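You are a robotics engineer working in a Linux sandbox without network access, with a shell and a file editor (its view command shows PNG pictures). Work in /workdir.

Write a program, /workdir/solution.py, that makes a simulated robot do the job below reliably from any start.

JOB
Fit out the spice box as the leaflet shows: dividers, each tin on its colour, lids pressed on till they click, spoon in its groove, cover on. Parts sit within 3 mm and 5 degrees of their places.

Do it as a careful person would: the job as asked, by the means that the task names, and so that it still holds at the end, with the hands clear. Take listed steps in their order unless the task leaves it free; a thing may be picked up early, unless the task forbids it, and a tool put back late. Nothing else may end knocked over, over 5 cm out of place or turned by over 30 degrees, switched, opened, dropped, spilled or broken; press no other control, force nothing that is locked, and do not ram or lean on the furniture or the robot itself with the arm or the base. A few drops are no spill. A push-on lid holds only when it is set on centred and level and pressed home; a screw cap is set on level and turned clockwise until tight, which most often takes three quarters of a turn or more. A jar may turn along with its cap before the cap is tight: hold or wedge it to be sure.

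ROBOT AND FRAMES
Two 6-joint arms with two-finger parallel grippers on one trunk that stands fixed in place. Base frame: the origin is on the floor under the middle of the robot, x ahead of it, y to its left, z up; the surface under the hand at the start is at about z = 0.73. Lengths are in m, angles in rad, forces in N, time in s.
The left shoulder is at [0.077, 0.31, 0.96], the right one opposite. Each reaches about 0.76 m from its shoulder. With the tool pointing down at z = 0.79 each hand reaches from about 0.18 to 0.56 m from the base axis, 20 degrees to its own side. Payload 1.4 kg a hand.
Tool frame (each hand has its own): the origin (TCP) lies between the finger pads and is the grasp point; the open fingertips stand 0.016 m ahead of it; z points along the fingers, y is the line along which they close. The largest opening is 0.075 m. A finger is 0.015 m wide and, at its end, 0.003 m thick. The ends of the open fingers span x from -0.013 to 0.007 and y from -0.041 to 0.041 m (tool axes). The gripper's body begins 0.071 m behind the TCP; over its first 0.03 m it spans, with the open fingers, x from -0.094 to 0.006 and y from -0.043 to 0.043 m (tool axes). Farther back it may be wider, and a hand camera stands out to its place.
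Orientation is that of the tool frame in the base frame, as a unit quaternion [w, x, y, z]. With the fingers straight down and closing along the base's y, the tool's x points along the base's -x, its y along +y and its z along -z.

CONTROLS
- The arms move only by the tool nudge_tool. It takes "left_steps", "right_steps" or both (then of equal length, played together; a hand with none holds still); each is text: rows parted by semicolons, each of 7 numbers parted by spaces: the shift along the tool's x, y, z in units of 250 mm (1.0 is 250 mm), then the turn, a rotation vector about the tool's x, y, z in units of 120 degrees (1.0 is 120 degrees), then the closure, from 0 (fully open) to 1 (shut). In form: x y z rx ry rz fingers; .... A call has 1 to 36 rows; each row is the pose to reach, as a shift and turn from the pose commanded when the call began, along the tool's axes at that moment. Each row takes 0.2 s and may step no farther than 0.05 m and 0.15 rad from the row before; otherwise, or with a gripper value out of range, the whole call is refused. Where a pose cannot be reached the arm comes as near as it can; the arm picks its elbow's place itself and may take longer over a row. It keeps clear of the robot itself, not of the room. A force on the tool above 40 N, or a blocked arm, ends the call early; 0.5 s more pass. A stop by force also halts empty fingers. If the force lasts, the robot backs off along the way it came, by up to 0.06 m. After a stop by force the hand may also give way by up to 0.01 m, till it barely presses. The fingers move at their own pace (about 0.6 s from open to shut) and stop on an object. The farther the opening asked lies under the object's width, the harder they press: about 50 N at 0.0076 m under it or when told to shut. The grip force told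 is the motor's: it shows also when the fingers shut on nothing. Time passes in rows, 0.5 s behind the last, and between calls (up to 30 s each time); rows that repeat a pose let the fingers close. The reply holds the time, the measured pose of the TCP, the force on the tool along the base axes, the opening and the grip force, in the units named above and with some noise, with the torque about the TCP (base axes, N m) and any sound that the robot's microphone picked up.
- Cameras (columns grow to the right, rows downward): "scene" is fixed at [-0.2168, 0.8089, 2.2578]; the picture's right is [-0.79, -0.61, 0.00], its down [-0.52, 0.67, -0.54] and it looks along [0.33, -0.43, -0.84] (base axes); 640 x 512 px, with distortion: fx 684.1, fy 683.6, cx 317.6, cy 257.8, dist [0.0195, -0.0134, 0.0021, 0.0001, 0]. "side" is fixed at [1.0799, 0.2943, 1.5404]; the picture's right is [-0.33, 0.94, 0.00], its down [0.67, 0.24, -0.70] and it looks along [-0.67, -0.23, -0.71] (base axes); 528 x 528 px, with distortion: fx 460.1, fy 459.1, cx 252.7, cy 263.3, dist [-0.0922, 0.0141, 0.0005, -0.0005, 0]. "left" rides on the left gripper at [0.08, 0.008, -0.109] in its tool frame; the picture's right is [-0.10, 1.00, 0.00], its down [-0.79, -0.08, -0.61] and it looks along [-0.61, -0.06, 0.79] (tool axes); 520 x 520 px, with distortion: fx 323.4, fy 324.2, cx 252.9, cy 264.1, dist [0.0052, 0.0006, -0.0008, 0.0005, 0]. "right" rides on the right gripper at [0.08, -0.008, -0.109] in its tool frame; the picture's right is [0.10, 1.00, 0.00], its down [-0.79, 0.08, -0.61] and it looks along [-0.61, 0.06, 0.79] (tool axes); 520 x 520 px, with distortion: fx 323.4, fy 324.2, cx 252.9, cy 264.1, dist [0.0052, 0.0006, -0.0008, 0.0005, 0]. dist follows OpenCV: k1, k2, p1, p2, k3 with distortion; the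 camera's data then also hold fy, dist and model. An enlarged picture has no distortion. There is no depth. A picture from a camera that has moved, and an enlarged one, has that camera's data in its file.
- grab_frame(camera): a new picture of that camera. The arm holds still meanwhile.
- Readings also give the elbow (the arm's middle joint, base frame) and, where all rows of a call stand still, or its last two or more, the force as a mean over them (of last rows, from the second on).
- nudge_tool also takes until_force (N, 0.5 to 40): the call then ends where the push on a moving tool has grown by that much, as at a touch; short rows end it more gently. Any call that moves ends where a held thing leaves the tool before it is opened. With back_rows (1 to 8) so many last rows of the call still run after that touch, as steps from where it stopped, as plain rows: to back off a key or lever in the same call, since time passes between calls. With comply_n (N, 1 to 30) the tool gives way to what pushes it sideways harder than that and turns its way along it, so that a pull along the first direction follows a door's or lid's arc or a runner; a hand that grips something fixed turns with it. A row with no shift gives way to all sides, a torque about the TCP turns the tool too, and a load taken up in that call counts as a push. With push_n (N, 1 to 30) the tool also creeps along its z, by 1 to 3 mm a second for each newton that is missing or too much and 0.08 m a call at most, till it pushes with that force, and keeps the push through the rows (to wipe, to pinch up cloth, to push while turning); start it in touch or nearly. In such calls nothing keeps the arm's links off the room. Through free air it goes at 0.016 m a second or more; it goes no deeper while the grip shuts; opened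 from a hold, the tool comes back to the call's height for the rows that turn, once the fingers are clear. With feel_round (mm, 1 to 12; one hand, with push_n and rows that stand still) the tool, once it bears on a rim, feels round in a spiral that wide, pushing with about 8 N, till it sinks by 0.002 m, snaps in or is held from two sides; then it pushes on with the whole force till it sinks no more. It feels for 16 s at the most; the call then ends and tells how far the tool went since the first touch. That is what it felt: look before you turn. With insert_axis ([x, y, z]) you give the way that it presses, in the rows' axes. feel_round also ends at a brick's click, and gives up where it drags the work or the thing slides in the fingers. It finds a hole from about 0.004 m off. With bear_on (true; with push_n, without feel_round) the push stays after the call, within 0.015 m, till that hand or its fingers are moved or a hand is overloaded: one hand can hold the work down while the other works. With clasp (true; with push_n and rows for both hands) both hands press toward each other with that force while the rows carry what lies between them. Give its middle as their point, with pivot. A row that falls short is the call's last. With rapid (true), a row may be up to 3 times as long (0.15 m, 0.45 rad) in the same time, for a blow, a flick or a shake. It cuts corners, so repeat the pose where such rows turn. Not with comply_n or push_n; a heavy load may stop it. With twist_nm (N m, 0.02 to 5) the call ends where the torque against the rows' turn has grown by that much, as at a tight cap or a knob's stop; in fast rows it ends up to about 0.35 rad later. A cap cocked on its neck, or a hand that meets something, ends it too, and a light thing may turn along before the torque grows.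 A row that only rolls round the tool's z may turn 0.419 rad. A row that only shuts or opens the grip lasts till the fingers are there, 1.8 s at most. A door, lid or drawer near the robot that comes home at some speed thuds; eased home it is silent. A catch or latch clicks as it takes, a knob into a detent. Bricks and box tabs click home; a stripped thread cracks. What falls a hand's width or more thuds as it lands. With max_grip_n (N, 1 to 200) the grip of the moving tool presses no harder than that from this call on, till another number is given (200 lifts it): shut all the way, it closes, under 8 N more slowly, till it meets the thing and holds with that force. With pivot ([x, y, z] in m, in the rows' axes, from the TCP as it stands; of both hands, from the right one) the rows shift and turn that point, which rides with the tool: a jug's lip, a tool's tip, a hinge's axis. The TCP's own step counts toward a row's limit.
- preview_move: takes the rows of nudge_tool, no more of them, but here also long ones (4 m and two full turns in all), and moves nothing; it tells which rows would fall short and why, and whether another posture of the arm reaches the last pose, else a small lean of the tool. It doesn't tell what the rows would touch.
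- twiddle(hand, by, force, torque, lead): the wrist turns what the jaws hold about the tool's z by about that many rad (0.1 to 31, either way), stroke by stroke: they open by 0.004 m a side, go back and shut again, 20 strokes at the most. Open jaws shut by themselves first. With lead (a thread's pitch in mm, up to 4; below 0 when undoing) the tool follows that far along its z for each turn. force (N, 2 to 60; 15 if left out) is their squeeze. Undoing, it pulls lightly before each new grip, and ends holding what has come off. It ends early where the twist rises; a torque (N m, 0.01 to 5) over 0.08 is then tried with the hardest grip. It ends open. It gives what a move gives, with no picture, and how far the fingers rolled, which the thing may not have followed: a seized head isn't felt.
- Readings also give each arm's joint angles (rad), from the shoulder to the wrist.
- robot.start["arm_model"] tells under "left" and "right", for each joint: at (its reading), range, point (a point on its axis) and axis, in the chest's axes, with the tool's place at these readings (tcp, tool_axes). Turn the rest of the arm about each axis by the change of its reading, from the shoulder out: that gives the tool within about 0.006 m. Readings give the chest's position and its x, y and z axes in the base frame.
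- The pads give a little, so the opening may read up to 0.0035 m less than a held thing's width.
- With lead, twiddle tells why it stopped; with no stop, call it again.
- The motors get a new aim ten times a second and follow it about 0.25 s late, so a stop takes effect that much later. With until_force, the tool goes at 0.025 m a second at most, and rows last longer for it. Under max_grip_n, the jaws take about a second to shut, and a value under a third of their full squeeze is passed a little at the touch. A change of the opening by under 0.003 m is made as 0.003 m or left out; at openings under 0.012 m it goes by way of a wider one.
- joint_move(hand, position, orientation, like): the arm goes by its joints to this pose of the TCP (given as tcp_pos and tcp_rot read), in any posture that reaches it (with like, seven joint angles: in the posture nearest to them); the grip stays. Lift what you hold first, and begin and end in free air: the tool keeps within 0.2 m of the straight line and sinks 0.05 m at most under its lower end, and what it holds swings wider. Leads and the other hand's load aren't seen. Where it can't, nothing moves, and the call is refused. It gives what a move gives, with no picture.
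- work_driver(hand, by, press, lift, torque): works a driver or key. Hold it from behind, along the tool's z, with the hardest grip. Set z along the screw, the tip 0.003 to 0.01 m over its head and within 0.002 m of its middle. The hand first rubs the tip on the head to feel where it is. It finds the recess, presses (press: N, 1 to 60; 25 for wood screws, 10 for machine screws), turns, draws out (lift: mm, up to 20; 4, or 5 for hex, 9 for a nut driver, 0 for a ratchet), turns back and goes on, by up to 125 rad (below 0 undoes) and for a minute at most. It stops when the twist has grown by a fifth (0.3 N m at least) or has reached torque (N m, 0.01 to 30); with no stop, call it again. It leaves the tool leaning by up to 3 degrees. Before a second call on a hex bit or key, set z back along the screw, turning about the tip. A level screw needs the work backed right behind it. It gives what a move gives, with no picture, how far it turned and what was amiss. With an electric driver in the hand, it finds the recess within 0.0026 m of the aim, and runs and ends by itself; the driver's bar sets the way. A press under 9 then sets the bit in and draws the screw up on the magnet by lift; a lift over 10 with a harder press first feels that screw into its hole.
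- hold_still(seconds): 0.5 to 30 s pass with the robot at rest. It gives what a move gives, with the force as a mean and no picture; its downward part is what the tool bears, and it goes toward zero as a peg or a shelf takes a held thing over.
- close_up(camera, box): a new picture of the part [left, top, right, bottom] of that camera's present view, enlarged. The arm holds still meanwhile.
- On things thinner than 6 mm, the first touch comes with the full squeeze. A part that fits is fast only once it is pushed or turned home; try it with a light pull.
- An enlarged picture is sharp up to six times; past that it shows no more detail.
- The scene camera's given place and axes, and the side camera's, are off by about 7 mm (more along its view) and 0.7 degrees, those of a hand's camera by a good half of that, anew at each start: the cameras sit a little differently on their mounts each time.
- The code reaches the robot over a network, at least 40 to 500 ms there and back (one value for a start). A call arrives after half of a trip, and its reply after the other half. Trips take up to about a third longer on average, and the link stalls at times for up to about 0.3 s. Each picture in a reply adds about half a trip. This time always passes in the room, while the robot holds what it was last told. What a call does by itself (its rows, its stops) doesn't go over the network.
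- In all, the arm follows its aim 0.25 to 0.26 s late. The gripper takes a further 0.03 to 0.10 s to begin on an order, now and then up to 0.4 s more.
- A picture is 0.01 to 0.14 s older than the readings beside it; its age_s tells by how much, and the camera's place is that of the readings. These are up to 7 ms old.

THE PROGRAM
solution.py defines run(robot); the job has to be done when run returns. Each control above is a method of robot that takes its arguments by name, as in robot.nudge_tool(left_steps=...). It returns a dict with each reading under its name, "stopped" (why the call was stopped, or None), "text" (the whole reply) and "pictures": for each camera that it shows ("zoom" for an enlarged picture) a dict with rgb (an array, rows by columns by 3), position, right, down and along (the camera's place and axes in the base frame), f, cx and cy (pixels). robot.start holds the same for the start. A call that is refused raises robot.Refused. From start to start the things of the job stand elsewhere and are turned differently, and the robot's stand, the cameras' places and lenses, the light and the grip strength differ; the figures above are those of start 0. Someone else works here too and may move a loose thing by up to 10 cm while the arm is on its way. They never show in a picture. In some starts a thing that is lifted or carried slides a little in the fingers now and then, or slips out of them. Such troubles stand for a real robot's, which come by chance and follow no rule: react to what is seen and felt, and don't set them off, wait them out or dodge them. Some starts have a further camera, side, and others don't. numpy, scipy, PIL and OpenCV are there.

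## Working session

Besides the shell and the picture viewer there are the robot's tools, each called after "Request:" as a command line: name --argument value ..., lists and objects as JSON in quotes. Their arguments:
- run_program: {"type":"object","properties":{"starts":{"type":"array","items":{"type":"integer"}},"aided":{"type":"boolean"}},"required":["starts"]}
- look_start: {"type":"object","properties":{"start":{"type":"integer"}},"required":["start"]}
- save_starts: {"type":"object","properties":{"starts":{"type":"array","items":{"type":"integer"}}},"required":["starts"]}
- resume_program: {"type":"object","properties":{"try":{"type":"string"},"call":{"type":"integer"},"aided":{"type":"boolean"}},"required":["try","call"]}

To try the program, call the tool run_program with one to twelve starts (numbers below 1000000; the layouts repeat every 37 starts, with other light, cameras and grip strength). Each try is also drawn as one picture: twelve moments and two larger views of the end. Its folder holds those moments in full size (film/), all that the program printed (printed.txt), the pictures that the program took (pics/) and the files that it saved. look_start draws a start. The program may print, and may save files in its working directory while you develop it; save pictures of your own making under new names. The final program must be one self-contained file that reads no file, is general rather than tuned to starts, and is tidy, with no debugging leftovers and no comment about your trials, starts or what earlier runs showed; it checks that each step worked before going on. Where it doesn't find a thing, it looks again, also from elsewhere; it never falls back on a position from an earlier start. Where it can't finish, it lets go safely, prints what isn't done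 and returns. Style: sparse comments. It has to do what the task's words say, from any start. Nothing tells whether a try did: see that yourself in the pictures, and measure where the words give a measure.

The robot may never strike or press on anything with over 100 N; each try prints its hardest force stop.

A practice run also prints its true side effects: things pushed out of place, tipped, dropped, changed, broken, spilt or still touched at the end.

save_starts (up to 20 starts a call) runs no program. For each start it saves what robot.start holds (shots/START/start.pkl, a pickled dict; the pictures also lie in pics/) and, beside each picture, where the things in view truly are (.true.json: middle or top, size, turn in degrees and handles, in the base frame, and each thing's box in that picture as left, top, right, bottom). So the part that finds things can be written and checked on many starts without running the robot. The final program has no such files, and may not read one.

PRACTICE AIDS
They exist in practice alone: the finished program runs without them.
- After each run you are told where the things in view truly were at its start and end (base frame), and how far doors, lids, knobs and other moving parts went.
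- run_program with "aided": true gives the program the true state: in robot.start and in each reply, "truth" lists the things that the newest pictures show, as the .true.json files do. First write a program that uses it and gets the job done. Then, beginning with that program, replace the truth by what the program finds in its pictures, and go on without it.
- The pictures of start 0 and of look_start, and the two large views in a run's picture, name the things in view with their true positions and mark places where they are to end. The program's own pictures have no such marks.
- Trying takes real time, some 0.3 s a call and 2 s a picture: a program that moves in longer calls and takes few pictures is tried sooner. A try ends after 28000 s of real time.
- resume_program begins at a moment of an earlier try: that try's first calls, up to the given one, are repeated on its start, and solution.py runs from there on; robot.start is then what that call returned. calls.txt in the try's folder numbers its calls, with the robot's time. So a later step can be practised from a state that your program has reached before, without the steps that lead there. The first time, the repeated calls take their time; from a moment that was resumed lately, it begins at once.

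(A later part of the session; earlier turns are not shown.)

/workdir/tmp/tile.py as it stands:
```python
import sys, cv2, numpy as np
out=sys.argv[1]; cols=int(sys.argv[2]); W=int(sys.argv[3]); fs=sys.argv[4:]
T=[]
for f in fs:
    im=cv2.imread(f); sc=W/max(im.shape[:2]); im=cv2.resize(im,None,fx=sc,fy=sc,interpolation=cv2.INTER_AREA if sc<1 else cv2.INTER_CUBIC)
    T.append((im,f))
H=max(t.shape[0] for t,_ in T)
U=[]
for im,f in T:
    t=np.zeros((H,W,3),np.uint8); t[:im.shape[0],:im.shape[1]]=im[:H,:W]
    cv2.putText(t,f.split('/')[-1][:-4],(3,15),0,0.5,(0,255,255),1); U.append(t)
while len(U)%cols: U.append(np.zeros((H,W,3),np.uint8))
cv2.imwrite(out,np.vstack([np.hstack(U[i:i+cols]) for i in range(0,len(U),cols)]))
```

```bash
cd /workdir && cat tmp/near.py && ls runs/062_start143/pics | head -120 | tr '\n' ' ' && cut -c1-170 runs/062_start143/calls.txt | sed -n 1,60p | tr '\n' ';'
```

```text
"""pictures of a final run round a call: near.py RUNDIR call before after"""
import sys,os,glob,subprocess
run,call,a,b=sys.argv[1],*map(int,sys.argv[2:5]); run=glob.glob(f'runs/{run}')[0]
calls=[l.split() for l in open(run+'/calls.txt')]
pics=sorted(glob.glob(run+'/pics/*.png'),key=lambda p:int(os.path.basename(p).split('_')[0]))
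looks=[int(c[0]) for c in calls if c[3] in('grab_frame','close_up')]
pics=pics[len(pics)-len(looks):]
k=sum(n<call for n in looks); sel=list(zip(looks,pics))[max(k-a,0):k+b]
print([(n,os.path.basename(p)) for n,p in sel]); print(' '.join(f'{c[0]}:{c[1]}:{c[3][:5]}' for c in calls[sel[0][0]-1:sel[-1][0]]))
subprocess.run(['./py','tmp/tile.py',sys.argv[5] if len(sys.argv)>5 else 'tmp/a.png','4','400',*[p for n,p in sel]])
000_left.json 000_left.png 000_right.json 000_right.png 000_scene.json 000_scene.png 000_side.json 000_side.png 001_left.json 001_left.png 002_right.json 002_right.png 006_left.json 006_left.png 008_left.json 008_left.png 011_left.json 011_left.png 013_left.json 013_left.png 016_left.json 016_left.png 018_left.json 018_left.png 021_left.json 021_left.png 023_left.json 023_left.png 026_left.json 026_left.png 030_right.json 030_right.png 032_right.json 032_right.png 035_right.json 035_right.png 037_right.json 037_right.png 040_right.json 040_right.png 043_right.json 043_right.png 045_right.json 045_right.png 047_right.json 047_right.png 051_right.json 051_right.png 056_left.json 056_left.png 058_left.json 058_left.png 065_left.json 065_left.png 066_zoom.json 066_zoom.png 069_left.json 069_left.png 070_zoom.json 070_zoom.png 073_left.json 073_left.png 074_zoom.json 074_zoom.png 076_left.json 076_left.png 077_zoom.json 077_zoom.png 080_left.json 080_left.png 081_zoom.json 081_zoom.png 084_left.json 084_left.png 085_zoom.json 085_zoom.png 088_left.json 088_left.png 090_left.json 090_left.png 095_left.json 095_left.png 096_zoom.json 096_zoom.png 099_left.json 099_left.png 100_zoom.json 100_zoom.png 102_left.json 102_left.png 103_zoom.json 103_zoom.png 106_left.json 106_left.png 107_zoom.json 107_zoom.png 109_left.json 109_left.png 110_zoom.json 110_zoom.png 113_left.json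 113_left.png 115_zoom.json 115_zoom.png 117_left.json 117_left.png 120_left.json 120_left.png 130_left.json 130_left.png 132_left.json 132_left.png 135_left.json 135_left.png 137_left.json 137_left.png 139_left.json 139_left.png 141_left.json 141_left.png 1 0.2 s grab_frame;2 0.8 s grab_frame;3 3.2 s nudge_tool;4 6.5 s nudge_tool;5 6.7 s grab_frame;6 9.0 s nudge_tool;7 9.2 s grab_frame;8 12.0 s nudge_tool;9 12.2 s grab_frame;10 14.6 s nudge_tool;11 14.8 s grab_frame;12 17.6 s nudge_tool;13 17.8 s grab_frame;14 21.1 s nudge_tool;15 21.2 s grab_frame;16 24.5 s nudge_tool;17 24.7 s grab_frame;18 27.5 s nudge_tool;19 27.7 s grab_frame;20 32.4 s nudge_tool;21 32.6 s grab_frame;22 36.2 s nudge_tool;23 38.6 s nudge_tool;24 38.7 s grab_frame;25 41.4 s nudge_tool;26 41.5 s grab_frame;27 44.2 s nudge_tool;28 44.4 s grab_frame;29 47.2 s nudge_tool;30 47.4 s grab_frame;31 50.1 s nudge_tool;32 50.3 s grab_frame;33 55.3 s nudge_tool;34 55.5 s grab_frame;35 57.6 s nudge_tool;36 57.7 s grab_frame;37 60.2 s nudge_tool;38 60.4 s grab_frame;39 67.5 s nudge_tool;40 67.7 s grab_frame;41 72.6 s nudge_tool;42 96.2 s nudge_tool;43 96.3 s grab_frame;44 101.1 s nudge_tool;45 101.2 s grab_frame;46 102.7 s nudge_tool;47 104.4 s nudge_tool;48 109.4 s nudge_tool;49 113.8 s nudge_tool;50 113.9 s grab_frame;51 114.2 s close_up;52 118.1 s nudge_tool;53 118.3 s grab_frame;54 118.6 s close_up;55 125.7 s nudge_tool;56 125.9 s grab_frame;57 126.2 s close_up;58 129.6 s nudge_tool;59 129.8 s grab_frame;60 130.0 s close_up;
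```

```bash
cd /workdir && cat src/job.py
```

```text
from calib import *  #dev
from grasps import *  #dev
from plan0 import *  #dev
from devkit import mm, note, snap  #dev

SAFE = TABLE + 0.17
RELAY = 1.2
RIM = 0.007
# The upward force that the motors' friction shows when the hand has come down through free air.
FRICTION = 2.5
# How far over its seat a thing that is down may seem to be.
SEATED = {"divider": 0.002, "tin": 0.004, "lid": 0.0025, "spoon": 0.0045}
FINE = (0.002, 0.0012, 0.0008)
# How far the box may be from where a picture should have it: the spread, and the range to search.
ELSEWHERE = [0.01, 0.01, 0.004, 0.012, 0.012, 0.05], [0.01, 0.01, 0, 0, 0, 0.05]
NUDGED = [0.004, 0.004, 0.0004, 0.003, 0.003, 0.03], [0.006, 0.006, 0, 0, 0, 0.04]
ASKEW = [0.01, 0.01, 0.01, 0.01, 0.01, 0.02], [0.012, 0.012, 0, 0, 0, 0.02]
STEADY = [0.001, 0.001, 0.0015, 0.003, 0.003, 0.003], [0.003, 0.003, 0.003, 0, 0, 0]
# The same for a thing in the pinch, from where it last lay there.
FIRM = {"divider": ([0.0004, 0.0003, 0.0004, 0.004, 0.03, 0.003], [0.001, 0, 0.001, 0, 0.06, 0]),
        "spoon": ([0.001, 0.0003, 0.001, 0.2, 0.06, 0.003], [0.003, 0, 0.0018, 0, 0.08, 0])}
SWIVELLED = [0.0004, 0.0003, 0.0004, 0.004, 0.1, 0.003], [0, 0, 0, 0, 0.25, 0]
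LOOSE = [0.004, 0.0006, 0.004, 0.006, 0.06, 0.005], [0.003, 0, 0.0048, 0, 0.08, 0]
ROLLED = [0.004, 0.0006, 0.002, 0.2, 0.06, 0.005], [0.008, 0, 0.003, 0, 0.08, 0]


def aloft(T):
    """T, moved up to the safe height and out from the robot's plate."""
    return frame(np.maximum(T[:3, 3], [0.25, -1, SAFE]), T[:3, :3])


def seated(X, gap=0.0055):
    """Whether the cover, at this pose from its seat, is down over the box's lip all round."""
    return apply(X, np.insert(oblong(-0.099, 0.099, -0.088, 0.088), 2, 0, 1))[:, 2].max() < gap


class Job:
    def __init__(self, robot):
        self.link = Link(robot)
        self.arms = [Arm(self.link, name) for name in ("left", "right")]
        self.world = World()
        self.clutter = self.trip = None
        self.stirred = False
        for thing in self.world.parts:
            thing.grasps = grasps_for(thing)

    def other(self, arm):
        return self.arms[arm is self.arms[0]]

    # Looking round

    def survey(self):
        """Look over the table with both hands, learn the arms' errors from the box, and find the things."""
        world, views, sightings = self.world, [], []

        def look(arm):
            view = arm.look()
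            views.append(view)
            fit = sight_box(view)
            if fit:
                sightings.append((view, inv(view.T) @ fit.T, fit.info))
            return view

        def adjust():
            if not sightings:
                raise Trouble("the box was not found")
            view, seen, _ = max(sightings, key=lambda s: s[2][2, 2])
            T = view.T @ seen
            world.box.put(calibrate(self.arms, sightings, flat(*T[:2, 3], TABLE + FLOOR, yaw_of(T)))[0])
            for view in views:
                view.arm.place(view)

        def tour(arm, poses):
            seen = []
            for T in poses:
                try:
                    arm.move(T, rest=3)
                    seen.append(look(arm))
                except Trouble:
                    arm.slide(UP * 0.02)
                    arm.sync()
            return seen

        for arm in self.arms:
            find_mount(arm, [look(arm)])
        with contextlib.suppress(Trouble):
            self.arms[1].move(park_pose(self.arms[1]))
        for arm in self.arms:
            arm.closure = 1.0
            tour(arm, [survey_pose(arm, *pose) for pose in SURVEY[arm.name]])
            adjust()
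            arm.closure = 0.0
            find_mount(arm, tour(arm, calibration_poses(arm, world.box.T[:3, 3], 4)))
            self.park(arm)
        adjust()
        world.find_room(views)
        plan = Plan(views)
        for thing in [world.cover, world.rack, *sorted(world.tins, key=lambda t: t.colour == "black"),
                      *world.lids, world.spoon]:
            world.locate(thing, plan)
        note("survey", [f"{t.name[:3]}{t.sure * 100:.0f}" for t in world.things if hasattr(t, "sure")])  #dev
        self.clutter = plan.clutter()
        for thing in world.others():
            if thing.kind in ("tin", "lid"):
                self.clutter = self.clutter[np.linalg.norm(self.clutter - thing.T[:2, 3], axis=1) > 0.047]

    def find(self, thing):
        """Look for a thing anew: first round where it was last, then all over the table."""
        world, views = self.world, []
        centres = SEARCH if thing.last is None else [thing.last[:2, 3], *SEARCH]
        for k, centre in enumerate(np.insert(centres, 2, TABLE + (0.06 if thing is world.cover else 0.015), 1)):
            arm = self.nearest_arm(centre)
            arm.closure, arm.skew, pair = 1.0, np.eye(4), []
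            self.park(self.other(arm))
            for T in lookouts(world, arm, centre):
                self.travel(arm, T)
                pair.append(arm.look())
            views += pair
            near = k == 0 and thing.last is not None
            area = np.repeat(centre[:2], 2) + [-0.14, 0.14, -0.14, 0.14] if near else AREA
            sure = world.locate(thing, Plan(views, area)) if pair and thing.pattern else 0
            world.tried, first = [], sure  #dev
            if pair and thing in world.parts and (near or sure < 0.4):
                sure = world.hunt(thing, pair, centre) or sure * (sure > 0.3)
                self.hunted(thing, pair, centre)  #dev
            note(" find", thing.name, k, len(views), "%.2f %.2f" % (first, sure), thing.astray, "c", self.link.robot.count())  #dev
            if sure:
                return world.review(thing, pair)
            thing.put(None)
        thing.tries += 8
        raise Trouble(f"the {thing.name} was not found")

    def hunted(self, thing, views, centre):  #dev
        import pickle  #dev
        for score, worth, gap, T, fits in self.world.tried: note("   guess %.2f %.2f gap %.0f" % (score, worth, gap * 1e3), (T[:3, 3] - UP * TABLE) * 1e3, "tilt %.0f" % np.degrees(np.arccos(T[2, 2])), *["%.2f/%d" % (f.support, f.count) for f in fits])  #dev
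        if self.world.tried: snap(self, max(self.world.tried, key=lambda t: t[1])[4])  #dev
        pickle.dump((self.link.robot.count(), self.world.things.index(thing), centre, thing.last, [(v.T, v.tool, v.opening, v.blocked.astype(bool)) for v in views], [t.T for t in self.world.things]), open("hunt.pkl", "ab"))  #dev

    # Moving about

    def park(self, arm):
        """Take an arm out of the way; what it holds stays upright."""
        arm.skew, T = np.eye(4), park_pose(arm)
        if arm.holding:
            now = arm.true(arm.aim)
            turn = np.arctan2(*(T[:2, 3] - arm.chain.base)[::-1]) - np.arctan2(*(now[:2, 3] - arm.chain.base)[::-1])
            T = arm.nearest(frame(T[:3, 3] + [0.03, 0, -0.05], rot(UP * turn) @ now[:3, :3]))
        if np.linalg.norm(arm.true(arm.aim)[:3, 3] - T[:3, 3]) > 0.02:
            self.travel(arm, T)

    def watch(self, trip):
        """Have the idle arm look at the box from its own side."""
        arm = self.other(trip.arm)
        eyes, picky = WATCH[arm.name], trip.thing.kind == "divider"
        eye = min(eyes, key=lambda eye: eyes[eye] + (blindness(self.world, arm, trip, eye) if picky else 0))
        if picky: note("  watch", list(eyes).index(eye), trip.why); trip.why = ""  #dev
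        T = watch_pose(arm, eye, trip.box.T[:3, 3])
        if np.linalg.norm(untwist(inv(arm.true(arm.aim)) @ T)) > 0.08:
            arm.closure, arm.skew = 0.0, np.eye(4)
            self.travel(arm, T)

    def travel(self, arm, T):
        """To T by way of the safe height, round the leaflet."""
        start = arm.true(arm.aim)
        path = arm.route(start, T)
        if np.linalg.norm(T[:2, 3] - start[:2, 3]) > 0.04 or np.linalg.norm(untwist(inv(start) @ T)[3:]) > 0.3:
            A, B = (arm.nearest(aloft(P)) for P in (start, T))
            level = arm.route(A, B)
            for pull in (0.0, 0.04, 0.08, 0.12, 0.16):
                bow = np.sin(np.pi * np.arange(1, len(level)) / len(level)) ** 0.5
                path = [arm.nearest(aloft(flat(-pull * b, 0) @ P)) for b, P in zip(bow, level[:-1])] + [B]
                if min(self.world.headroom(P) for P in path) > min(0.015, *map(self.world.headroom, (A, B))) - 0.002:
                    break
            path = arm.route(start, A) + path + arm.route(B, T)
        arm.follow(path + [T] * 2)
        arm.sync()
        if np.linalg.norm(arm.pose()[:3, 3] - T[:3, 3]) > 0.025:
            raise Trouble(f"the {arm.name} arm does not get to its place")

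    # Planning

    def efforts(self, thing, T, tight, before=(None, None)):
        return [efforts(self.world, arm, thing, thing.grasps, T, tight, b) for arm, b in zip(self.arms, before)]

    def cheapest(self, thing, picks, places, care=1.0):
        return min((Trip(arm, thing, thing.grasps, a, b, care) for arm, a, b in zip(self.arms, picks, places)),
                   key=lambda t: t.cost)

    def nearest_arm(self, point):
        return min((arm for arm in self.arms if not arm.holding), key=lambda a: np.linalg.norm(a.chain.base - point[:2]))

    def plan(self, thing, errand=None):
        """The next trip: to the thing's seat or its errand, or to a spot on the table from where that is easier."""
        world, box = self.world, self.world.box
        inside = thing.kind != "cover" and np.linalg.norm(world.offset(thing)[:3, 3]) < 0.009
        aside = np.clip(world.offset(thing)[1, 3], -0.0025, 0.0025) if inside and thing is world.spoon else 0
        picks = self.efforts(thing, thing.T @ flat(0, -aside), inside)
        places = self.efforts(thing, box.T @ thing.seat, True)
        if errand:
            places = [[best_stroke(world, arm, errand, g.T)[:2] if g in RAKES else (np.inf, None) for g in thing.grasps]
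                      for arm in self.arms]
        trip = self.cheapest(thing, picks, picks if inside else places)
        if thing.astray and thing.kind in ("tin", "lid") and thing.T[2, 2] < 0.9 and not thing.fast:
            righting = self.righting(thing)
            if righting.cost + RELAY < trip.cost:
                return righting
        trip.final, trip.inside, trip.errand, total = True, inside, errand, trip.cost
        if total > RELAY + 0.2 and thing.kind != "divider" and not (inside or thing.fast):
            for spot in self.spots(thing):
                rest = RELAY + self.cheapest(thing, self.efforts(thing, spot, False, places), places).cost
                if rest < total:
                    first = self.cheapest(thing, picks, self.efforts(thing, spot, True, picks), 0.4)
                    if first.cost + rest < total:
                        trip, total = first, first.cost + rest
        far = not np.isfinite(total) or trip.grasp.lean > 0.6 and thing.faults > 2
        if thing.kind == "lid" and far and not (inside or thing.astray or world.spoon.done) and thing.T[0, 3] > 0.45:
            if world.spoon.T is None:
                self.find(world.spoon)
            with contextlib.suppress(Trouble):
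                return self.plan(world.spoon, thing)
        if not np.isfinite(trip.cost):
            world.lose(world.rack if thing in world.rack.riders else thing)
            raise Trouble(f"the {thing.name} is out of reach")
        turn = yaw_of(inv(box.T @ thing.seat) @ trip.target)
        if len(thing.symmetry) < 3:
            turn = min(thing.symmetry, key=lambda yaw: abs(wrap(yaw - turn)))
        trip.box, trip.seat = box, thing.seat @ flat(0, 0, 0, turn)
        return trip

    def early_trip(self):
        """The trip that fetches a lid from behind the box while the hand still fits over the box, if one is needed."""
        world, filled = self.world, self.world.filled()
        for lid in world.lids:
            if lid.T is None and lid.last is not None and lid.faults < 4:
                self.find(lid)
            if lid.T is not None and lid.T[0, 3] > world.box.T[0, 3] and lid.faults < 4:
                picks = self.efforts(lid, lid.T, False)
                later = [efforts(filled, arm, lid, lid.grasps, lid.T, False) for arm in self.arms]
                if self.cheapest(lid, picks, picks).cost + 10 < self.cheapest(lid, later, later).cost:
                    trips = [self.cheapest(lid, picks, self.efforts(lid, spot, True, picks)) for spot in self.spots(lid)]
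                    trip = min(trips, key=lambda trip: trip.cost, default=None)
                    if trip and np.isfinite(trip.cost):
                        return trip
        return None

    def righting(self, thing):
        """The trip that stands a toppled thing up again on the table."""
        grasps, trips = righting_grasps(thing), []
        for arm in self.arms:
            picks = efforts(self.world, arm, thing, grasps, thing.T, False)
            trips += [Trip(arm, thing, grasps, picks, efforts(self.world, arm, thing, grasps, spot, True, picks))
                      for spot in self.spots(thing) or [flat(*thing.T[:2, 3], TABLE)]]
        return min(trips, key=lambda trip: trip.cost)

    def spots(self, thing):
        """Free places on the table where a thing can be put down, handy for both arms."""
        world = self.world
        xy = lattice((0.2, -0.25), (0.55, 0.45), 0.01)
        xy = xy[cKDTree(self.clutter).query(xy)[0] > thing.radius + 0.01]
        gap = world.distance(np.column_stack([xy, np.full(len(xy), TABLE + 0.004)]), world.others(thing))
        xy, chosen = xy[gap > thing.radius + 0.02], []
        for wish in ((0.33, 0.02), (0.38, -0.06), (0.33, 0.12), (0.42, 0.0)) if len(xy) else ():
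            p = xy[np.argmin(np.linalg.norm(xy - wish, axis=1))]
            if all(np.linalg.norm(p - c) > 0.02 for c in chosen):
                chosen.append(p)
        return [flat(*p, TABLE, yaw) for p in chosen for yaw in (turns(6) if len(thing.symmetry) < 3 else [0])]

    def pair_lids(self):
        """Give each tin the lid that is easiest to bring to it."""
        world = self.world
        seats = [tin.seat @ flat(0, 0, NECK) for tin in world.tins]
        places = [self.efforts(world.lids[0], world.box.T @ seat, True) for seat in seats]
        costs = np.zeros((len(seats), len(seats)))
        for i, lid in enumerate(world.lids):
            if lid.T is not None:
                picks = self.efforts(lid, lid.T, False)
                costs[i] = [min(self.cheapest(lid, picks, p).cost, 4) for p in places]
        for lid, k in zip(world.lids, linear_sum_assignment(costs)[1]):
            lid.tin, lid.seat, lid.name = world.tins[k], seats[k], f"lid of the {world.tins[k].name}"
        world.parts[9:15] = sorted(world.lids, key=lambda lid: 1 if lid.T is None else lid.T[0, 3])

    # Taking and leaving

    def sight(self, trip, within, views=()):
        """Place anew the thing that the hand is about to take; returns the tool's pose for the grasp."""
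        world, thing = self.world, trip.thing
        view, turn = trip.arm.look(), inv(thing.stand(thing.T)) @ trip.source
< truncated lines 288-582 >
...thing is world.cover:
            X = self.see_cover(trip)
            thing.done = seated(X, 0.004) and np.hypot(*X[:2, 3]) < 0.012
            world.stow(thing, world.box.T @ trip.seat @ (np.eye(4) if thing.done else X))
            return
        guess = inv(world.box.T) @ thing.T
        views = self.views(trip)
        fit = Fit(views, thing.shape, world.box.T @ guess,
                  [0.005, 0.005, 0.005, 0.03, 0.03, 0.05 if len(thing.symmetry) < 3 else 0.001],
                  world.scene(thing), [0.004, 0.004, 0.004, 0, 0, 0], FINE, 0.03)
        X = inv(world.box.T @ trip.seat) @ fit.T
        snap(self, self.debug + [fit])  #dev
        note("  rests", mm(untwist(X)), "| %.2f/%d" % (fit.support, fit.count), "|" + self.said, "c", self.link.robot.count())  #dev
        self.record(trip, "rests", X, fit)  #dev
        if fit.support < 0.25:
            raise Missing(thing)
        level = X[2, 3] < SEATED[thing.kind] and tilt_of(X) < 0.06
        thing.fast = thing.fast and X[2, 3] < 0.004
        world.stow(thing, world.box.T @ trip.seat @ (flat(*X[:2, 3], 0, yaw_of(X)) if level else X))
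        self.said = "   self/others"  #dev
        if level:
            self.refit(trip, thing)
        thing.done = level and world.placed(thing) and (thing.kind != "lid" or thing.fast)
        for tin in world.tins:
            top = tin.load()[-1]
            if top.done and top is not thing and tin is not thing.tin:
                there = self.refit(trip, top)
                top.done = there and np.hypot(*world.offset(top)[:2, 3]) < 0.0024
                if not there:
                    world.lose(top)
        note(self.said)  #dev

    def inspect(self):
        """See whether the tins and the spoon still lie in their places, after the cover has fallen."""
        self.stirred = False
        self.trip = trip = self.plan(self.world.spoon)
        self.park(self.other(trip.arm))
        self.travel(trip.arm, trip.arm.nearest(raised(trip.source @ trip.grasp.T, 0.05)))
        self.watch(trip)
        self.views(trip, True)
        self.check(trip)

    # Setting things in

    def hover(self, trip, height):
        if not trip.inside:
            self.travel(trip.arm, trip.arm.nearest(trip.goal(height)))
        self.watch(trip)
        trip.bias = np.zeros(3)
        return self.observe(trip, True)

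    def sway(self, trip, X, rows, sizes):
        """Bring the held thing slowly toward a pose from its seat, while the wrist sways it."""
        arm = trip.arm
        way = untwist(inv(arm.aim) @ arm.order(trip.goal(0, frame(trip.bias) @ X)))
        arm.wiggle([arm.aim @ twist(way * min(1, k / (rows - 4))) for k in range(1, rows + 1)],
                   trip.held[:3, 3], trip.box.T @ trip.seat, sizes)
        return self.observe(trip)

    def lower(self, trip, X, rows=14, sizes=(0.003, 0.003, 0.012)):
        """Sway down to a pose in free air, and learn how far the arm trails."""
        seen = self.sway(trip, X, rows, sizes)
        trip.bias -= [0.7, 0.7, 0.9] * np.clip(seen[:3, 3] - X[:3, 3], -0.006, 0.006)
        trip.bias = np.clip(trip.bias, [-0.008, -0.008, -0.005], 0.008)
        return seen

    def settle(self, trip, X):
        """From X, bring the held thing or the fingertips just over its seat, as near the middle as may be."""
        arm = trip.arm
        for attempt in range(8):
            least = max(-apply(inv(trip.held), FINGER[2:5])[:, 2].min(), 0)
            gap = X[2, 3] - least
            near = np.hypot(*X[:2, 3]) < 0.0011 + 0.00015 * attempt and abs(yaw_of(X)) < 0.04
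            if gap < 0.002 and near or gap > 0.007 and attempt > 1 or attempt == 7:
                break
            if gap < 0.003:
                n = self.link.robot.count()  #dev
                for level in (0.0005, 0.001):
                    arm.trim(trip.goal(least + 0.001), trip.held[:3, 3], level, 0.0008)
                note("   trimmed", self.link.robot.count() - n)  #dev
                X = self.observe(trip)
                continue
            if gap < 0.005:
                arm.slide(UP * (trip.goal(least + 0.006)[2, 3] - arm.true(arm.aim)[2, 3]), 0.003)
            X = self.lower(trip, flat(0, 0, least + 0.0004))
        if gap > 0.004:
            raise Trouble(f"the {trip.thing.name} does not go down onto its seat")

    def set_divider(self, trip):
        """Feel for the slots with the divider's foot, then shake it down."""
        arm, half, bias, stalls = trip.arm, trip.thing.radius, np.zeros(3), 0
        X = self.hover(trip, 0.05)
        if not trip.inside:
            arm.descend(trip.goal(0.031), 0.012)
            X = self.observe(trip)
        for step in range(14):
            target, foot, height = trip.box.T @ trip.seat, trip.held[:3, 3], X[2, 3]
            ends = height + half * X[2, 0] * np.array([-1, 1])
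            if ends.max() < 0.0012 or stalls and height < 0.004:
                return
            if stalls > 1:
                break
            entered = ends.max() < 0.0255 and (abs(X[1, 3]) < 0.003 or height < 0.02)
            if entered:
                way = untwist(inv(arm.aim) @ arm.order(trip.goal(max(height - 0.012, -0.005))))
                arm.wiggle([arm.aim @ twist(way * min(1, k / 9)) for k in range(1, 13)], foot, target, [0.002, 0.002, 0.012])
            else:
                bias -= 0.6 * np.r_[X[:2, 3], yaw_of(X)]
                pitch = np.clip(untwist(X)[4], -0.02, 0.02) * (ends.min() < 0.0265)
                T = trip.goal(0.029 - half * abs(pitch), flat(*bias[:2], 0, bias[2]) @ frame(R=rot([0, pitch, 0])))
                arm.wiggle([arm.order(raised(T, -0.007 * min(1, k / 24))) for k in range(1, 31)],
                           foot, target, [0.0025, 0.005, 0.026])
            X = self.observe(trip)
            stalls += entered and height - X[2, 3] < 0.002
        raise Trouble(f"the {trip.thing.name} does not go into its slots")

    def set_tin(self, trip):
        X = self.hover(trip, 0.06)
        if not trip.inside:
            self.lower(trip, flat(0, 0, 0.036))
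            X = self.lower(trip, flat(0, 0, 0.008), 18)
        self.settle(trip, X)

    def hook(self, trip):
        """Tip the lid a little, so that its low edge finds its way round the tin's neck."""
        arm, tin, seat = trip.arm, trip.thing.tin, trip.box.T @ trip.seat
        inward = np.r_[seat[:2, :2].T @ unit(arm.chain.base - seat[:2, 3]), 0]
        tilt = frame(R=rot(0.07 * np.cross(UP, inward)))
        for attempt in range(5):
            self.refit(trip, tin)
            note("   tin", self.said.split()[-1])  #dev
            over = flat(*(inv(trip.box.T @ trip.seat) @ tin.T)[:2, 3]) @ frame(0.0012 * inward) @ tilt
            arm.move(trip.goal(0.02, over), 0.01, 0)
            self.lower(trip, raised(over, 0.011), 14, (0.004, 0.004, 0))
            X = self.sway(trip, raised(over, 0.003), 28, (0.004, 0.004, 0))
            if X[2, 3] < RIM - 0.0014:
                return
            arm.slide(UP * 0.025)
            self.observe(trip)
        raise Trouble(f"the {trip.thing.name} does not go on")

    def press(self, trip, limit):
        """Press straight down on the held thing until it clicks, then ease off."""
        arm, force = trip.arm, 0
        rest = arm.aim
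        for more in (10, 7, 4, 3, 3, 3, 3, 3):
            arm.send([arm.pressing(rest, trip.held[:3, 3], force + more * k / 6) for k in range(1, 7)])
            force += more
            note("  push", force, arm.reading("wrist_force"), self.link.sounds)  #dev
            if self.clicked() or np.linalg.norm(arm.reading("wrist_force")) > limit:
                break
        arm.send([arm.pressing(rest, trip.held[:3, 3], f) for f in np.linspace(force, 0, 12)])

    def clicked(self):
        return "snap" in self.link.sounds or "click" in self.link.sounds

    def pull(self, trip):
        """Lift the lid a little, and see whether its tin comes along."""
        tin = trip.thing.tin
        self.lower(trip, flat(0, 0, 0.011))
        lid = trip.views[0].tool @ trip.held
        scene = self.world.scene(tin) + [(trip.thing.shape, lid)]
        along, left = (Fit(trip.views, tin.shape, T, [0.002, 0.002, 0.0005, 0.01, 0.01, 0.001], scene,
                           [0.003, 0.003, 0, 0, 0, 0], (0.001, 0.0008), 0.03) for T in (lid @ flat(0, 0, -NECK), tin.T))
        note("   pull %.2f/%d %.2f/%d" % (along.support, along.count, left.support, left.count))  #dev
        return along.support > left.support

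    def set_lid(self, trip):
        lid = trip.thing
        X = self.hover(trip, 0.04)
        self.link.sounds = ""
        if X[2, 3] > RIM - 0.0014 and not lid.fast:
            self.hook(trip)
        for limit in () if lid.fast else (28, 32):
            if not self.clicked():
                self.sway(trip, flat(0, 0, 0.001), 16, (0.004, 0.004, 0))
                self.press(trip, limit)
        lid.fast = lid.fast or self.clicked() or self.pull(trip)
        if not lid.fast:
            raise Trouble(f"the {lid.name} does not click")
        self.settle(trip, self.observe(trip))

    def set_spoon(self, trip):
        X = self.hover(trip, 0.06)
        if not trip.inside:
            self.lower(trip, flat(0, 0, 0.026))
            X = self.lower(trip, flat(0, 0, 0.012))
        self.settle(trip, X)

    def set_cover(self, trip):
        """Hook one corner of the cover over the box's lip, draw it against the lip, and let the rest down."""
        arm, box = trip.arm, self.world.box
        if np.linalg.norm(arm.pose()[:2, 3] - box.T[:2, 3]) < 0.15:
            self.park(arm)
        self.watch(trip)
        self.said, self.debug = "", []  #dev
        view = self.overview(trip)
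        self.align(view, self.see_box(trip, view, ASKEW[0], ASKEW[1]), True)
        self.hover(trip, 0.06)
        self.see_box(trip, trip.views[0], [0.001] * 3 + [0.002] * 3, None)
        note("  box", self.said)  #dev
        for corner in np.array([[1, 1, 0], [-1, 1, 0]] * 2) @ trip.seat[:3, :3]:
            tilt = frame(R=rot(0.06 * np.cross(UP, corner)))
            for height in (0.042, 0.026):
                self.lower(trip, frame(0.003 * corner + UP * height) @ tilt)
            for height in (0.0085, 0.005, 0.002):
                X = self.sway(trip, frame(0.003 * corner + UP * height) @ tilt, 14, (0.002, 0.002, 0.008))
                if apply(X, corner * [0.0995, 0.08775, 0])[2] < 0.0045:
                    break
            self.sway(trip, frame(-0.006 * corner + UP * height) @ tilt, 14, (0.002, 0.002, 0.012))
            X = self.sway(trip, frame(-0.005 * corner + UP * 0.001), 30, (0.002, 0.002, 0.015))
            if not seated(X):
                X = self.sway(trip, frame(-0.002 * corner - UP * 0.001), 20, (0.004, 0.004, 0.02))
            if seated(X):
                return
            arm.slide(UP * 0.03)
            self.observe(trip)
        raise Trouble("the cover does not go on")

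    # The job

    def step(self, thing):
        """One trip with a thing, or the rest of it."""
        world = self.world
        for lost in (world.box, world.rack if thing in world.rack.riders else thing):
            if lost.T is None and not (lost is thing and self.holding()):
                self.find(lost)
        if self.stirred and not self.holding():
            if world.cover.T is None:
                self.find(world.cover)
            if not world.cover.astray:
                return self.inspect()
            thing = world.cover
        if not self.holding():
            self.trip = None
            self.trip = trip = thing is world.dividers[0] and self.early_trip() or self.plan(thing)
            note(trip.thing.name, trip.arm.name, "inside" if trip.inside else "rake" if trip.errand else "final" if trip.final else "relay", "cost %.2f lean %.0f" % (trip.cost, np.degrees(trip.grasp.lean)), "bend %.2f %.2f" % tuple(trip.arm.chain.bend(trip.arm.posture(T @ trip.grasp.T)) for T in (trip.source, trip.target)), "t", self.link.last["t"], "call", self.link.robot.count())  #dev
            self.pick(trip)
        trip, thing = self.trip, self.trip.thing
        if trip.errand:
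            return self.rake(trip)
        if not trip.final:
            return self.shed(trip) if trip.faults else self.put_down(trip)
        if self.stirred or trip.faults > 2 and not (trip.inside or thing.fast or thing.kind == "divider"):
            return self.shed(trip)
        getattr(self, "set_" + thing.kind)(trip)
        self.let_go(trip)
        self.check(trip)

    def holding(self):
        return any(arm.holding for arm in self.arms)

    def recover(self, trouble):
        """Draw the working hand back after something has gone wrong."""
        trip = self.trip
        if isinstance(trouble, Missing):
            self.world.lose(trouble.thing)
        if trip is None:
            return
        arm = trip.arm
        trip.faults += 1
        trip.thing.faults += 1
        if not arm.holding:
            self.world.mishaps.append(trip.source @ trip.grasp.T)
        if arm.holding and arm.reading("opening") < arm.holding:
            trip.thing.put(arm.pose() @ trip.held)
            self.world.lose(trip.thing)
            arm.holding = 0
            if trip.thing is self.world.cover:
                self.stirred, self.world.spoon.done = True, False
        for _ in range(4) if not trip.inside or not arm.holding else ():
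            try:
                arm.slide(UP * np.clip(TABLE + 0.13 - arm.pose()[2, 3], 0.002, 0.1), 0.005)
                return arm.sync()
            except Trouble:
                continue

    def leave(self):
        """Set down whatever is still held, and take both hands clear."""
        if self.holding():
            with contextlib.suppress(Trouble):
                self.shed(self.trip)
        for arm in self.arms:
            with contextlib.suppress(Trouble):
                self.park(arm)

    def work(self):
        world = self.world
        try:
            if world.box.tries: raise StopIteration  #dev
            world.box.tries = 1  #dev
            self.draw_box()
        except StopIteration: pass  #dev
        except Trouble as trouble:
            self.recover(trouble)
        while world.todo():
            thing = world.todo()[0]
            if self.holding():
                thing = self.trip.thing
            if thing.kind == "lid" and thing.tin is None:
                self.pair_lids()
            thing.tries += 1
            if thing.tries > 24:
                raise Trouble(f"the {thing.name} could not be put in its place")
            try:
                self.step(thing)
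            except Trouble as trouble:
                note("TROUBLE", trouble, "c", self.link.robot.count())  #dev
                self.recover(trouble)
                if thing.kind == "lid" and self.trip is None:
                    world.parts[9:15] = sorted(world.parts[9:15], key=lambda lid: lid is thing)
            self.after(thing)  #dev
```

```bash
cd /workdir && sed -n 286,450p src/job.py
```

```text
        world, thing = self.world, trip.thing
        view, turn = trip.arm.look(), inv(thing.stand(thing.T)) @ trip.source
        if thing in world.rack.riders and within > 0.01:
            fit = world.fit(world.rack, world.rack.T, view, 0.02)
            note(" rack %.2f/%d" % (fit.support, fit.count), mm(untwist(inv(world.rack.T) @ fit.T)))  #dev
            if fit.support < 0.5:
                raise Missing(world.rack)
            world.rack.put(fit.T)
        if thing.kind == "divider":
            fit = Fit([view], thing.shape, thing.T, [0.002, 0.001, 0.0005, 0.003, 0.002, 0.005],
                      world.around(thing, thing.T), [0.003, 0.002, 0, 0, 0, 0], (0.002, 0.001))
        elif views:
            fit = world.fit(thing, thing.T, view, 0.018)
            note(" one %.2f/%d" % (fit.support, fit.count), mm(untwist(inv(thing.T) @ fit.T)))  #dev
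            fit = Fit([view, *views], thing.shape, upright(fit.T, True), [0.01, 0.01, 0.01, 0.2, 0.2, 0.1],
                      world.around(thing, thing.T), [0.01, 0, 0.013, 0, 0.27, 0])
        else:
            fit = world.fit(thing, thing.T, view, within)
        note(" seen %.2f/%d" % (fit.support, fit.count), mm(untwist(inv(thing.T) @ fit.T)), "z %.1f" % ((fit.T[2, 3] - TABLE) * 1e3), "c", self.link.robot.count())  #dev
        snap(self, [fit])  #dev
        if fit.support > (0.3 if thing.kind == "divider" else 0.4):
            thing.put(fit.T)
        elif within > 0.01 or fit.sought > 25:
            raise Missing(world.rack if thing in world.rack.riders else thing)
        trip.source = thing.stand(thing.T) @ turn
        return trip.source @ trip.grasp.T

    def side_views(self, arm, T):
        """Pictures from both sides of the tool's pose T, which tell how high a thing lies."""
        views = []
        for side in (0.05, -0.05):
            P = raised(T @ flat(0, side), 0.03)
            points, room = hand_points(0.02)
            if arm.reaches(P) and self.world.clearance(apply(P, points), room) > 0.01:
                self.travel(arm, P) if not views else arm.move(P, 0.02, 3)
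                views.append(arm.look())
        return views

    def opening(self, trip, T):
        """The opening that leaves the fingers the most room, both to the thing and to what stands around."""
        def room(opening):
            P, margin = hand_points(round(opening, 4))
            outside = self.world.clearance(apply(T, P), margin, trip.thing) + 0.0015
            return min(outside, (opening - trip.grasp.width) / 2) + 0.05 * opening
        return max(np.linspace(trip.grasp.wide, trip.grasp.loose, 4), key=room)

    def reach(self, trip):
        """Bring the fingers down to the thing after a look from above; returns the pose that they aim at."""
        arm, T, mate = trip.arm, trip.source @ trip.grasp.T, self.other(trip.arm)
        if min(np.linalg.norm(mate.pose()[:2, 3] - P[:2, 3]) for P in (T, trip.target)) < 0.27 or mate.pose()[2, 3] < 0.96:
            self.park(mate)
        height = max(0.03, TABLE + 0.075 - T[2, 3])
        arm.closure, arm.skew = 1 - self.opening(trip, T) / OPEN, np.eye(4)
        over = arm.nearest(raised(T, height))
        views = self.side_views(arm, over) if trip.thing.kind == "spoon" and not trip.inside else []
        arm.move(over, 0.02, 3) if views else self.travel(arm, over)
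        T = self.sight(trip, 0.012, views)
        arm.descend(raised(T, 0.002 if trip.thing.kind == "spoon" else -0.002), height - 0.006)
        return T

    def approach(self, trip):
        """Bring the fingers exactly to their place at the thing; returns that pose and by how much they miss it."""
        arm, spoon = trip.arm, trip.thing.kind == "spoon"
        self.reach(trip)
        T = self.sight(trip, 0.004)
        note(" down", "%.1f" % ((arm.pose() - T)[2, 3] * 1e3), arm.reading("wrist_force"))  #dev
        push = arm.reading("wrist_force")[2] - FRICTION
        if push > 2:
            high = apply(arm.pose(), TIP)[2] > max(apply(T, TIP)[2] + 0.003 + 0.002 * spoon, TABLE + 0.008)
            if high and push > (5.5 if spoon else 12):
                raise Trouble(f"a finger stands on something beside the {trip.thing.name}")
            arm.slide(UP * (0.004 + push / 2000), 0.002)
        n = self.link.robot.count()  #dev
        miss = arm.trim(T, [0, 0, 0.01], 0.0013, np.inf if push > 2 or spoon else 0.0015)
        note(" trim", self.link.robot.count() - n, mm(miss))  #dev
        if spoon:
            self.feel_down(trip, T)
            miss[2] = (trip.source @ trip.grasp.T - arm.pose())[2, 3]
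        return T, miss

    def feel_down(self, trip, T):
        """Lower the fingertips round the spoon's handle, till they meet what it lies on."""
        arm = trip.arm
        for _ in range(12):
            over = (arm.pose() - T)[2, 3]
            touch = arm.reading("wrist_force")[2] > (9 if over > 0.001 else 5.5)
            note("  feel %.1f" % (over * 1e3), arm.reading("wrist_force"))  #dev
            if touch or over < (-0.009 if trip.thing.faults else -0.004):
                break
            arm.slide(-UP * 0.0018, 0.002)
        if over < 0.005 and (trip.inside or (apply(T, TIP) - apply(trip.grasp.T, TIP))[2] < TABLE + 0.005):
            trip.source = raised(trip.source, over)

    def draw(self, arm, thing, hold):
        """Draw a thing nearer over the table, with the shut fingers or with what they hold."""
        cost, T, legs = best_stroke(self.world, arm, thing, hold)
        note(" draw", thing.name, arm.name, "cost %.2f" % cost, "r %.3f" % arm.span(thing.T), None if legs is None else legs[-1] * 1e3)  #dev
        if not np.isfinite(cost):
            raise Trouble(f"the {thing.name} cannot be drawn nearer")
        trip = Trip(arm, thing, [Grasp(inv(thing.T) @ T)], [(cost, thing.T)], [(0, frame(legs[-1]) @ thing.T)])
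        self.trip = self.trip or trip
        tip = apply(self.reach(trip), TIP)
        def peek(tag):  #dev
            if thing.kind != "lid": return  #dev
            view = arm.look(); fit = self.world.fit(thing, thing.T, view, 0.025)  #dev
            sp = Fit([view], self.world.spoon.shape, arm.pose() @ inv(hold), [1e-5] * 6); snap(self, [sp, fit])  #dev
            note("  peek", tag, "%.2f" % fit.support, "lid in spoon frame", (hold @ inv(arm.pose()) @ fit.T)[:3, 3] * 1e3, "moved", mm(untwist(inv(T0) @ fit.T)), "c", self.link.robot.count())  #dev
        T0 = thing.T; peek("down")  #dev
        start, lead, way = arm.true(arm.aim), np.zeros(3), unit(legs[-1])
        for k, shift in enumerate([*legs, *[legs[-1]] * 3]):
            arm.move(frame(shift + lead) @ start, 0.003, 0)
            miss = tip + shift - apply(arm.pose(), TIP)
            note("   miss", miss * 1e3, arm.reading("wrist_force"))  #dev
            if k >= len(legs) - 1 and miss @ way < 0.003:
                break
            lead += 0.7 * np.clip(miss, [-0.012, -0.012, -0.004], [0.012, 0.012, 0.004])
        thing.put(frame(legs[-1] * .85) @ thing.T); peek("end"); thing.put(T0)  #dev
        arm.move(frame(-0.005 * way) @ arm.pose(), rest=1)
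        arm.move(raised(arm.pose(), 0.05), 0.008)
        thing.put(frame(legs[-1] - 0.008 * way) @ thing.T)
        self.world.lose(thing)

    def draw_box(self):
        """Draw the box a little nearer if it stands at the end of the arms' reach."""
        world, box = self.world, self.world.box
        places = [self.efforts(d, box.T @ d.seat, True) for d in world.dividers]
        if max(self.cheapest(d, p, p).cost for d, p in zip(world.dividers, places)) > 4:
            self.draw(self.nearest_arm(box.T[:3, 3]), box, np.eye(4))

    def rake(self, trip):
        """Rake a lid that lies out of reach nearer with the spoon, and put the spoon down again."""
        lid, trip.errand, trip.faults = trip.errand, None, 3
        lid.faults = 0
        fits = np.isfinite(best_stroke(self.world, trip.arm, lid, inv(trip.held))[0])
        self.draw(trip.arm, lid, inv(trip.held) if fits else trip.grasp.T)
        self.shed(trip)

    def pick(self, trip):
        world, arm, thing, grasp = self.world, trip.arm, trip.thing, trip.grasp
        T, miss = self.approach(trip)
        if np.hypot(*miss[:2]) > 0.005 or miss[2] < -0.008:
            raise Trouble(f"the fingers do not get to the {thing.name}")
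        trip.held = inv(arm.pose()) @ trip.source
        trip.held[1, 3] = 0
        arm.grip(0)
        note(" grip", arm.reading("opening"), arm.reading("grip_force"))  #dev
        if abs(arm.reading("opening") + 0.001 - grasp.width) > 0.0035:
            arm.grip(self.opening(trip, T))
            raise Missing(world.rack if thing in world.rack.riders else thing)
        thing.home = trip.source if thing.home is None else thing.home
        world.take(thing)
        arm.holding = max(grasp.width - 0.005, 0.0015)
        if not trip.inside:
            arm.slide(UP * 0.02, 0.005)

    def let_go(self, trip):
        arm, T = trip.arm, trip.arm.pose()
        trip.thing.put(T @ trip.held)
        arm.holding = 0
        arm.grip(self.opening(trip, T))
        arm.slide(UP * max(0.035, TABLE + 0.095 - T[2, 3]), 0.006)
        arm.sync()

    def put_down(self, trip):
        arm, thing = trip.arm, trip.thing
```

```bash
cd /workdir && ./py tmp/near.py 062_start143 95 2 8 tmp/a.png; ./py tmp/near.py 062_start143 70 3 3 tmp/b.png
```

```text
[(92, '115_zoom.png'), (94, '117_left.png'), (96, '120_left.png'), (105, '130_left.png'), (107, '132_left.png'), (109, '135_left.png'), (111, '137_left.png'), (113, '139_left.png'), (115, '141_left.png'), (117, '144_left.png')]
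92:183.3:close 93:189.6:nudge 94:189.8:grab_ 95:194.6:nudge 96:194.7:grab_ 97:196.1:nudge 98:197.8:nudge 99:199.7:nudge 100:200.6:nudge 101:201.5:joint 102:205.9:nudge 103:206.8:joint 104:210.0:nudge 105:210.2:grab_ 106:214.9:nudge 107:215.0:grab_ 108:219.1:nudge 109:219.3:grab_ 110:221.9:nudge 111:222.1:grab_ 112:226.3:nudge 113:226.5:grab_ 114:230.2:nudge 115:230.4:grab_ 116:233.7:nudge 117:233.8:grab_
[(66, '084_left.png'), (67, '085_zoom.png'), (69, '088_left.png'), (71, '090_left.png'), (75, '095_left.png'), (76, '096_zoom.png')]
66:138.5:grab_ 67:138.8:close 68:145.4:nudge 69:145.6:grab_ 70:150.3:nudge 71:150.5:grab_ 72:151.9:nudge 73:153.6:nudge 74:158.0:nudge 75:158.2:grab_ 76:158.4:close
```

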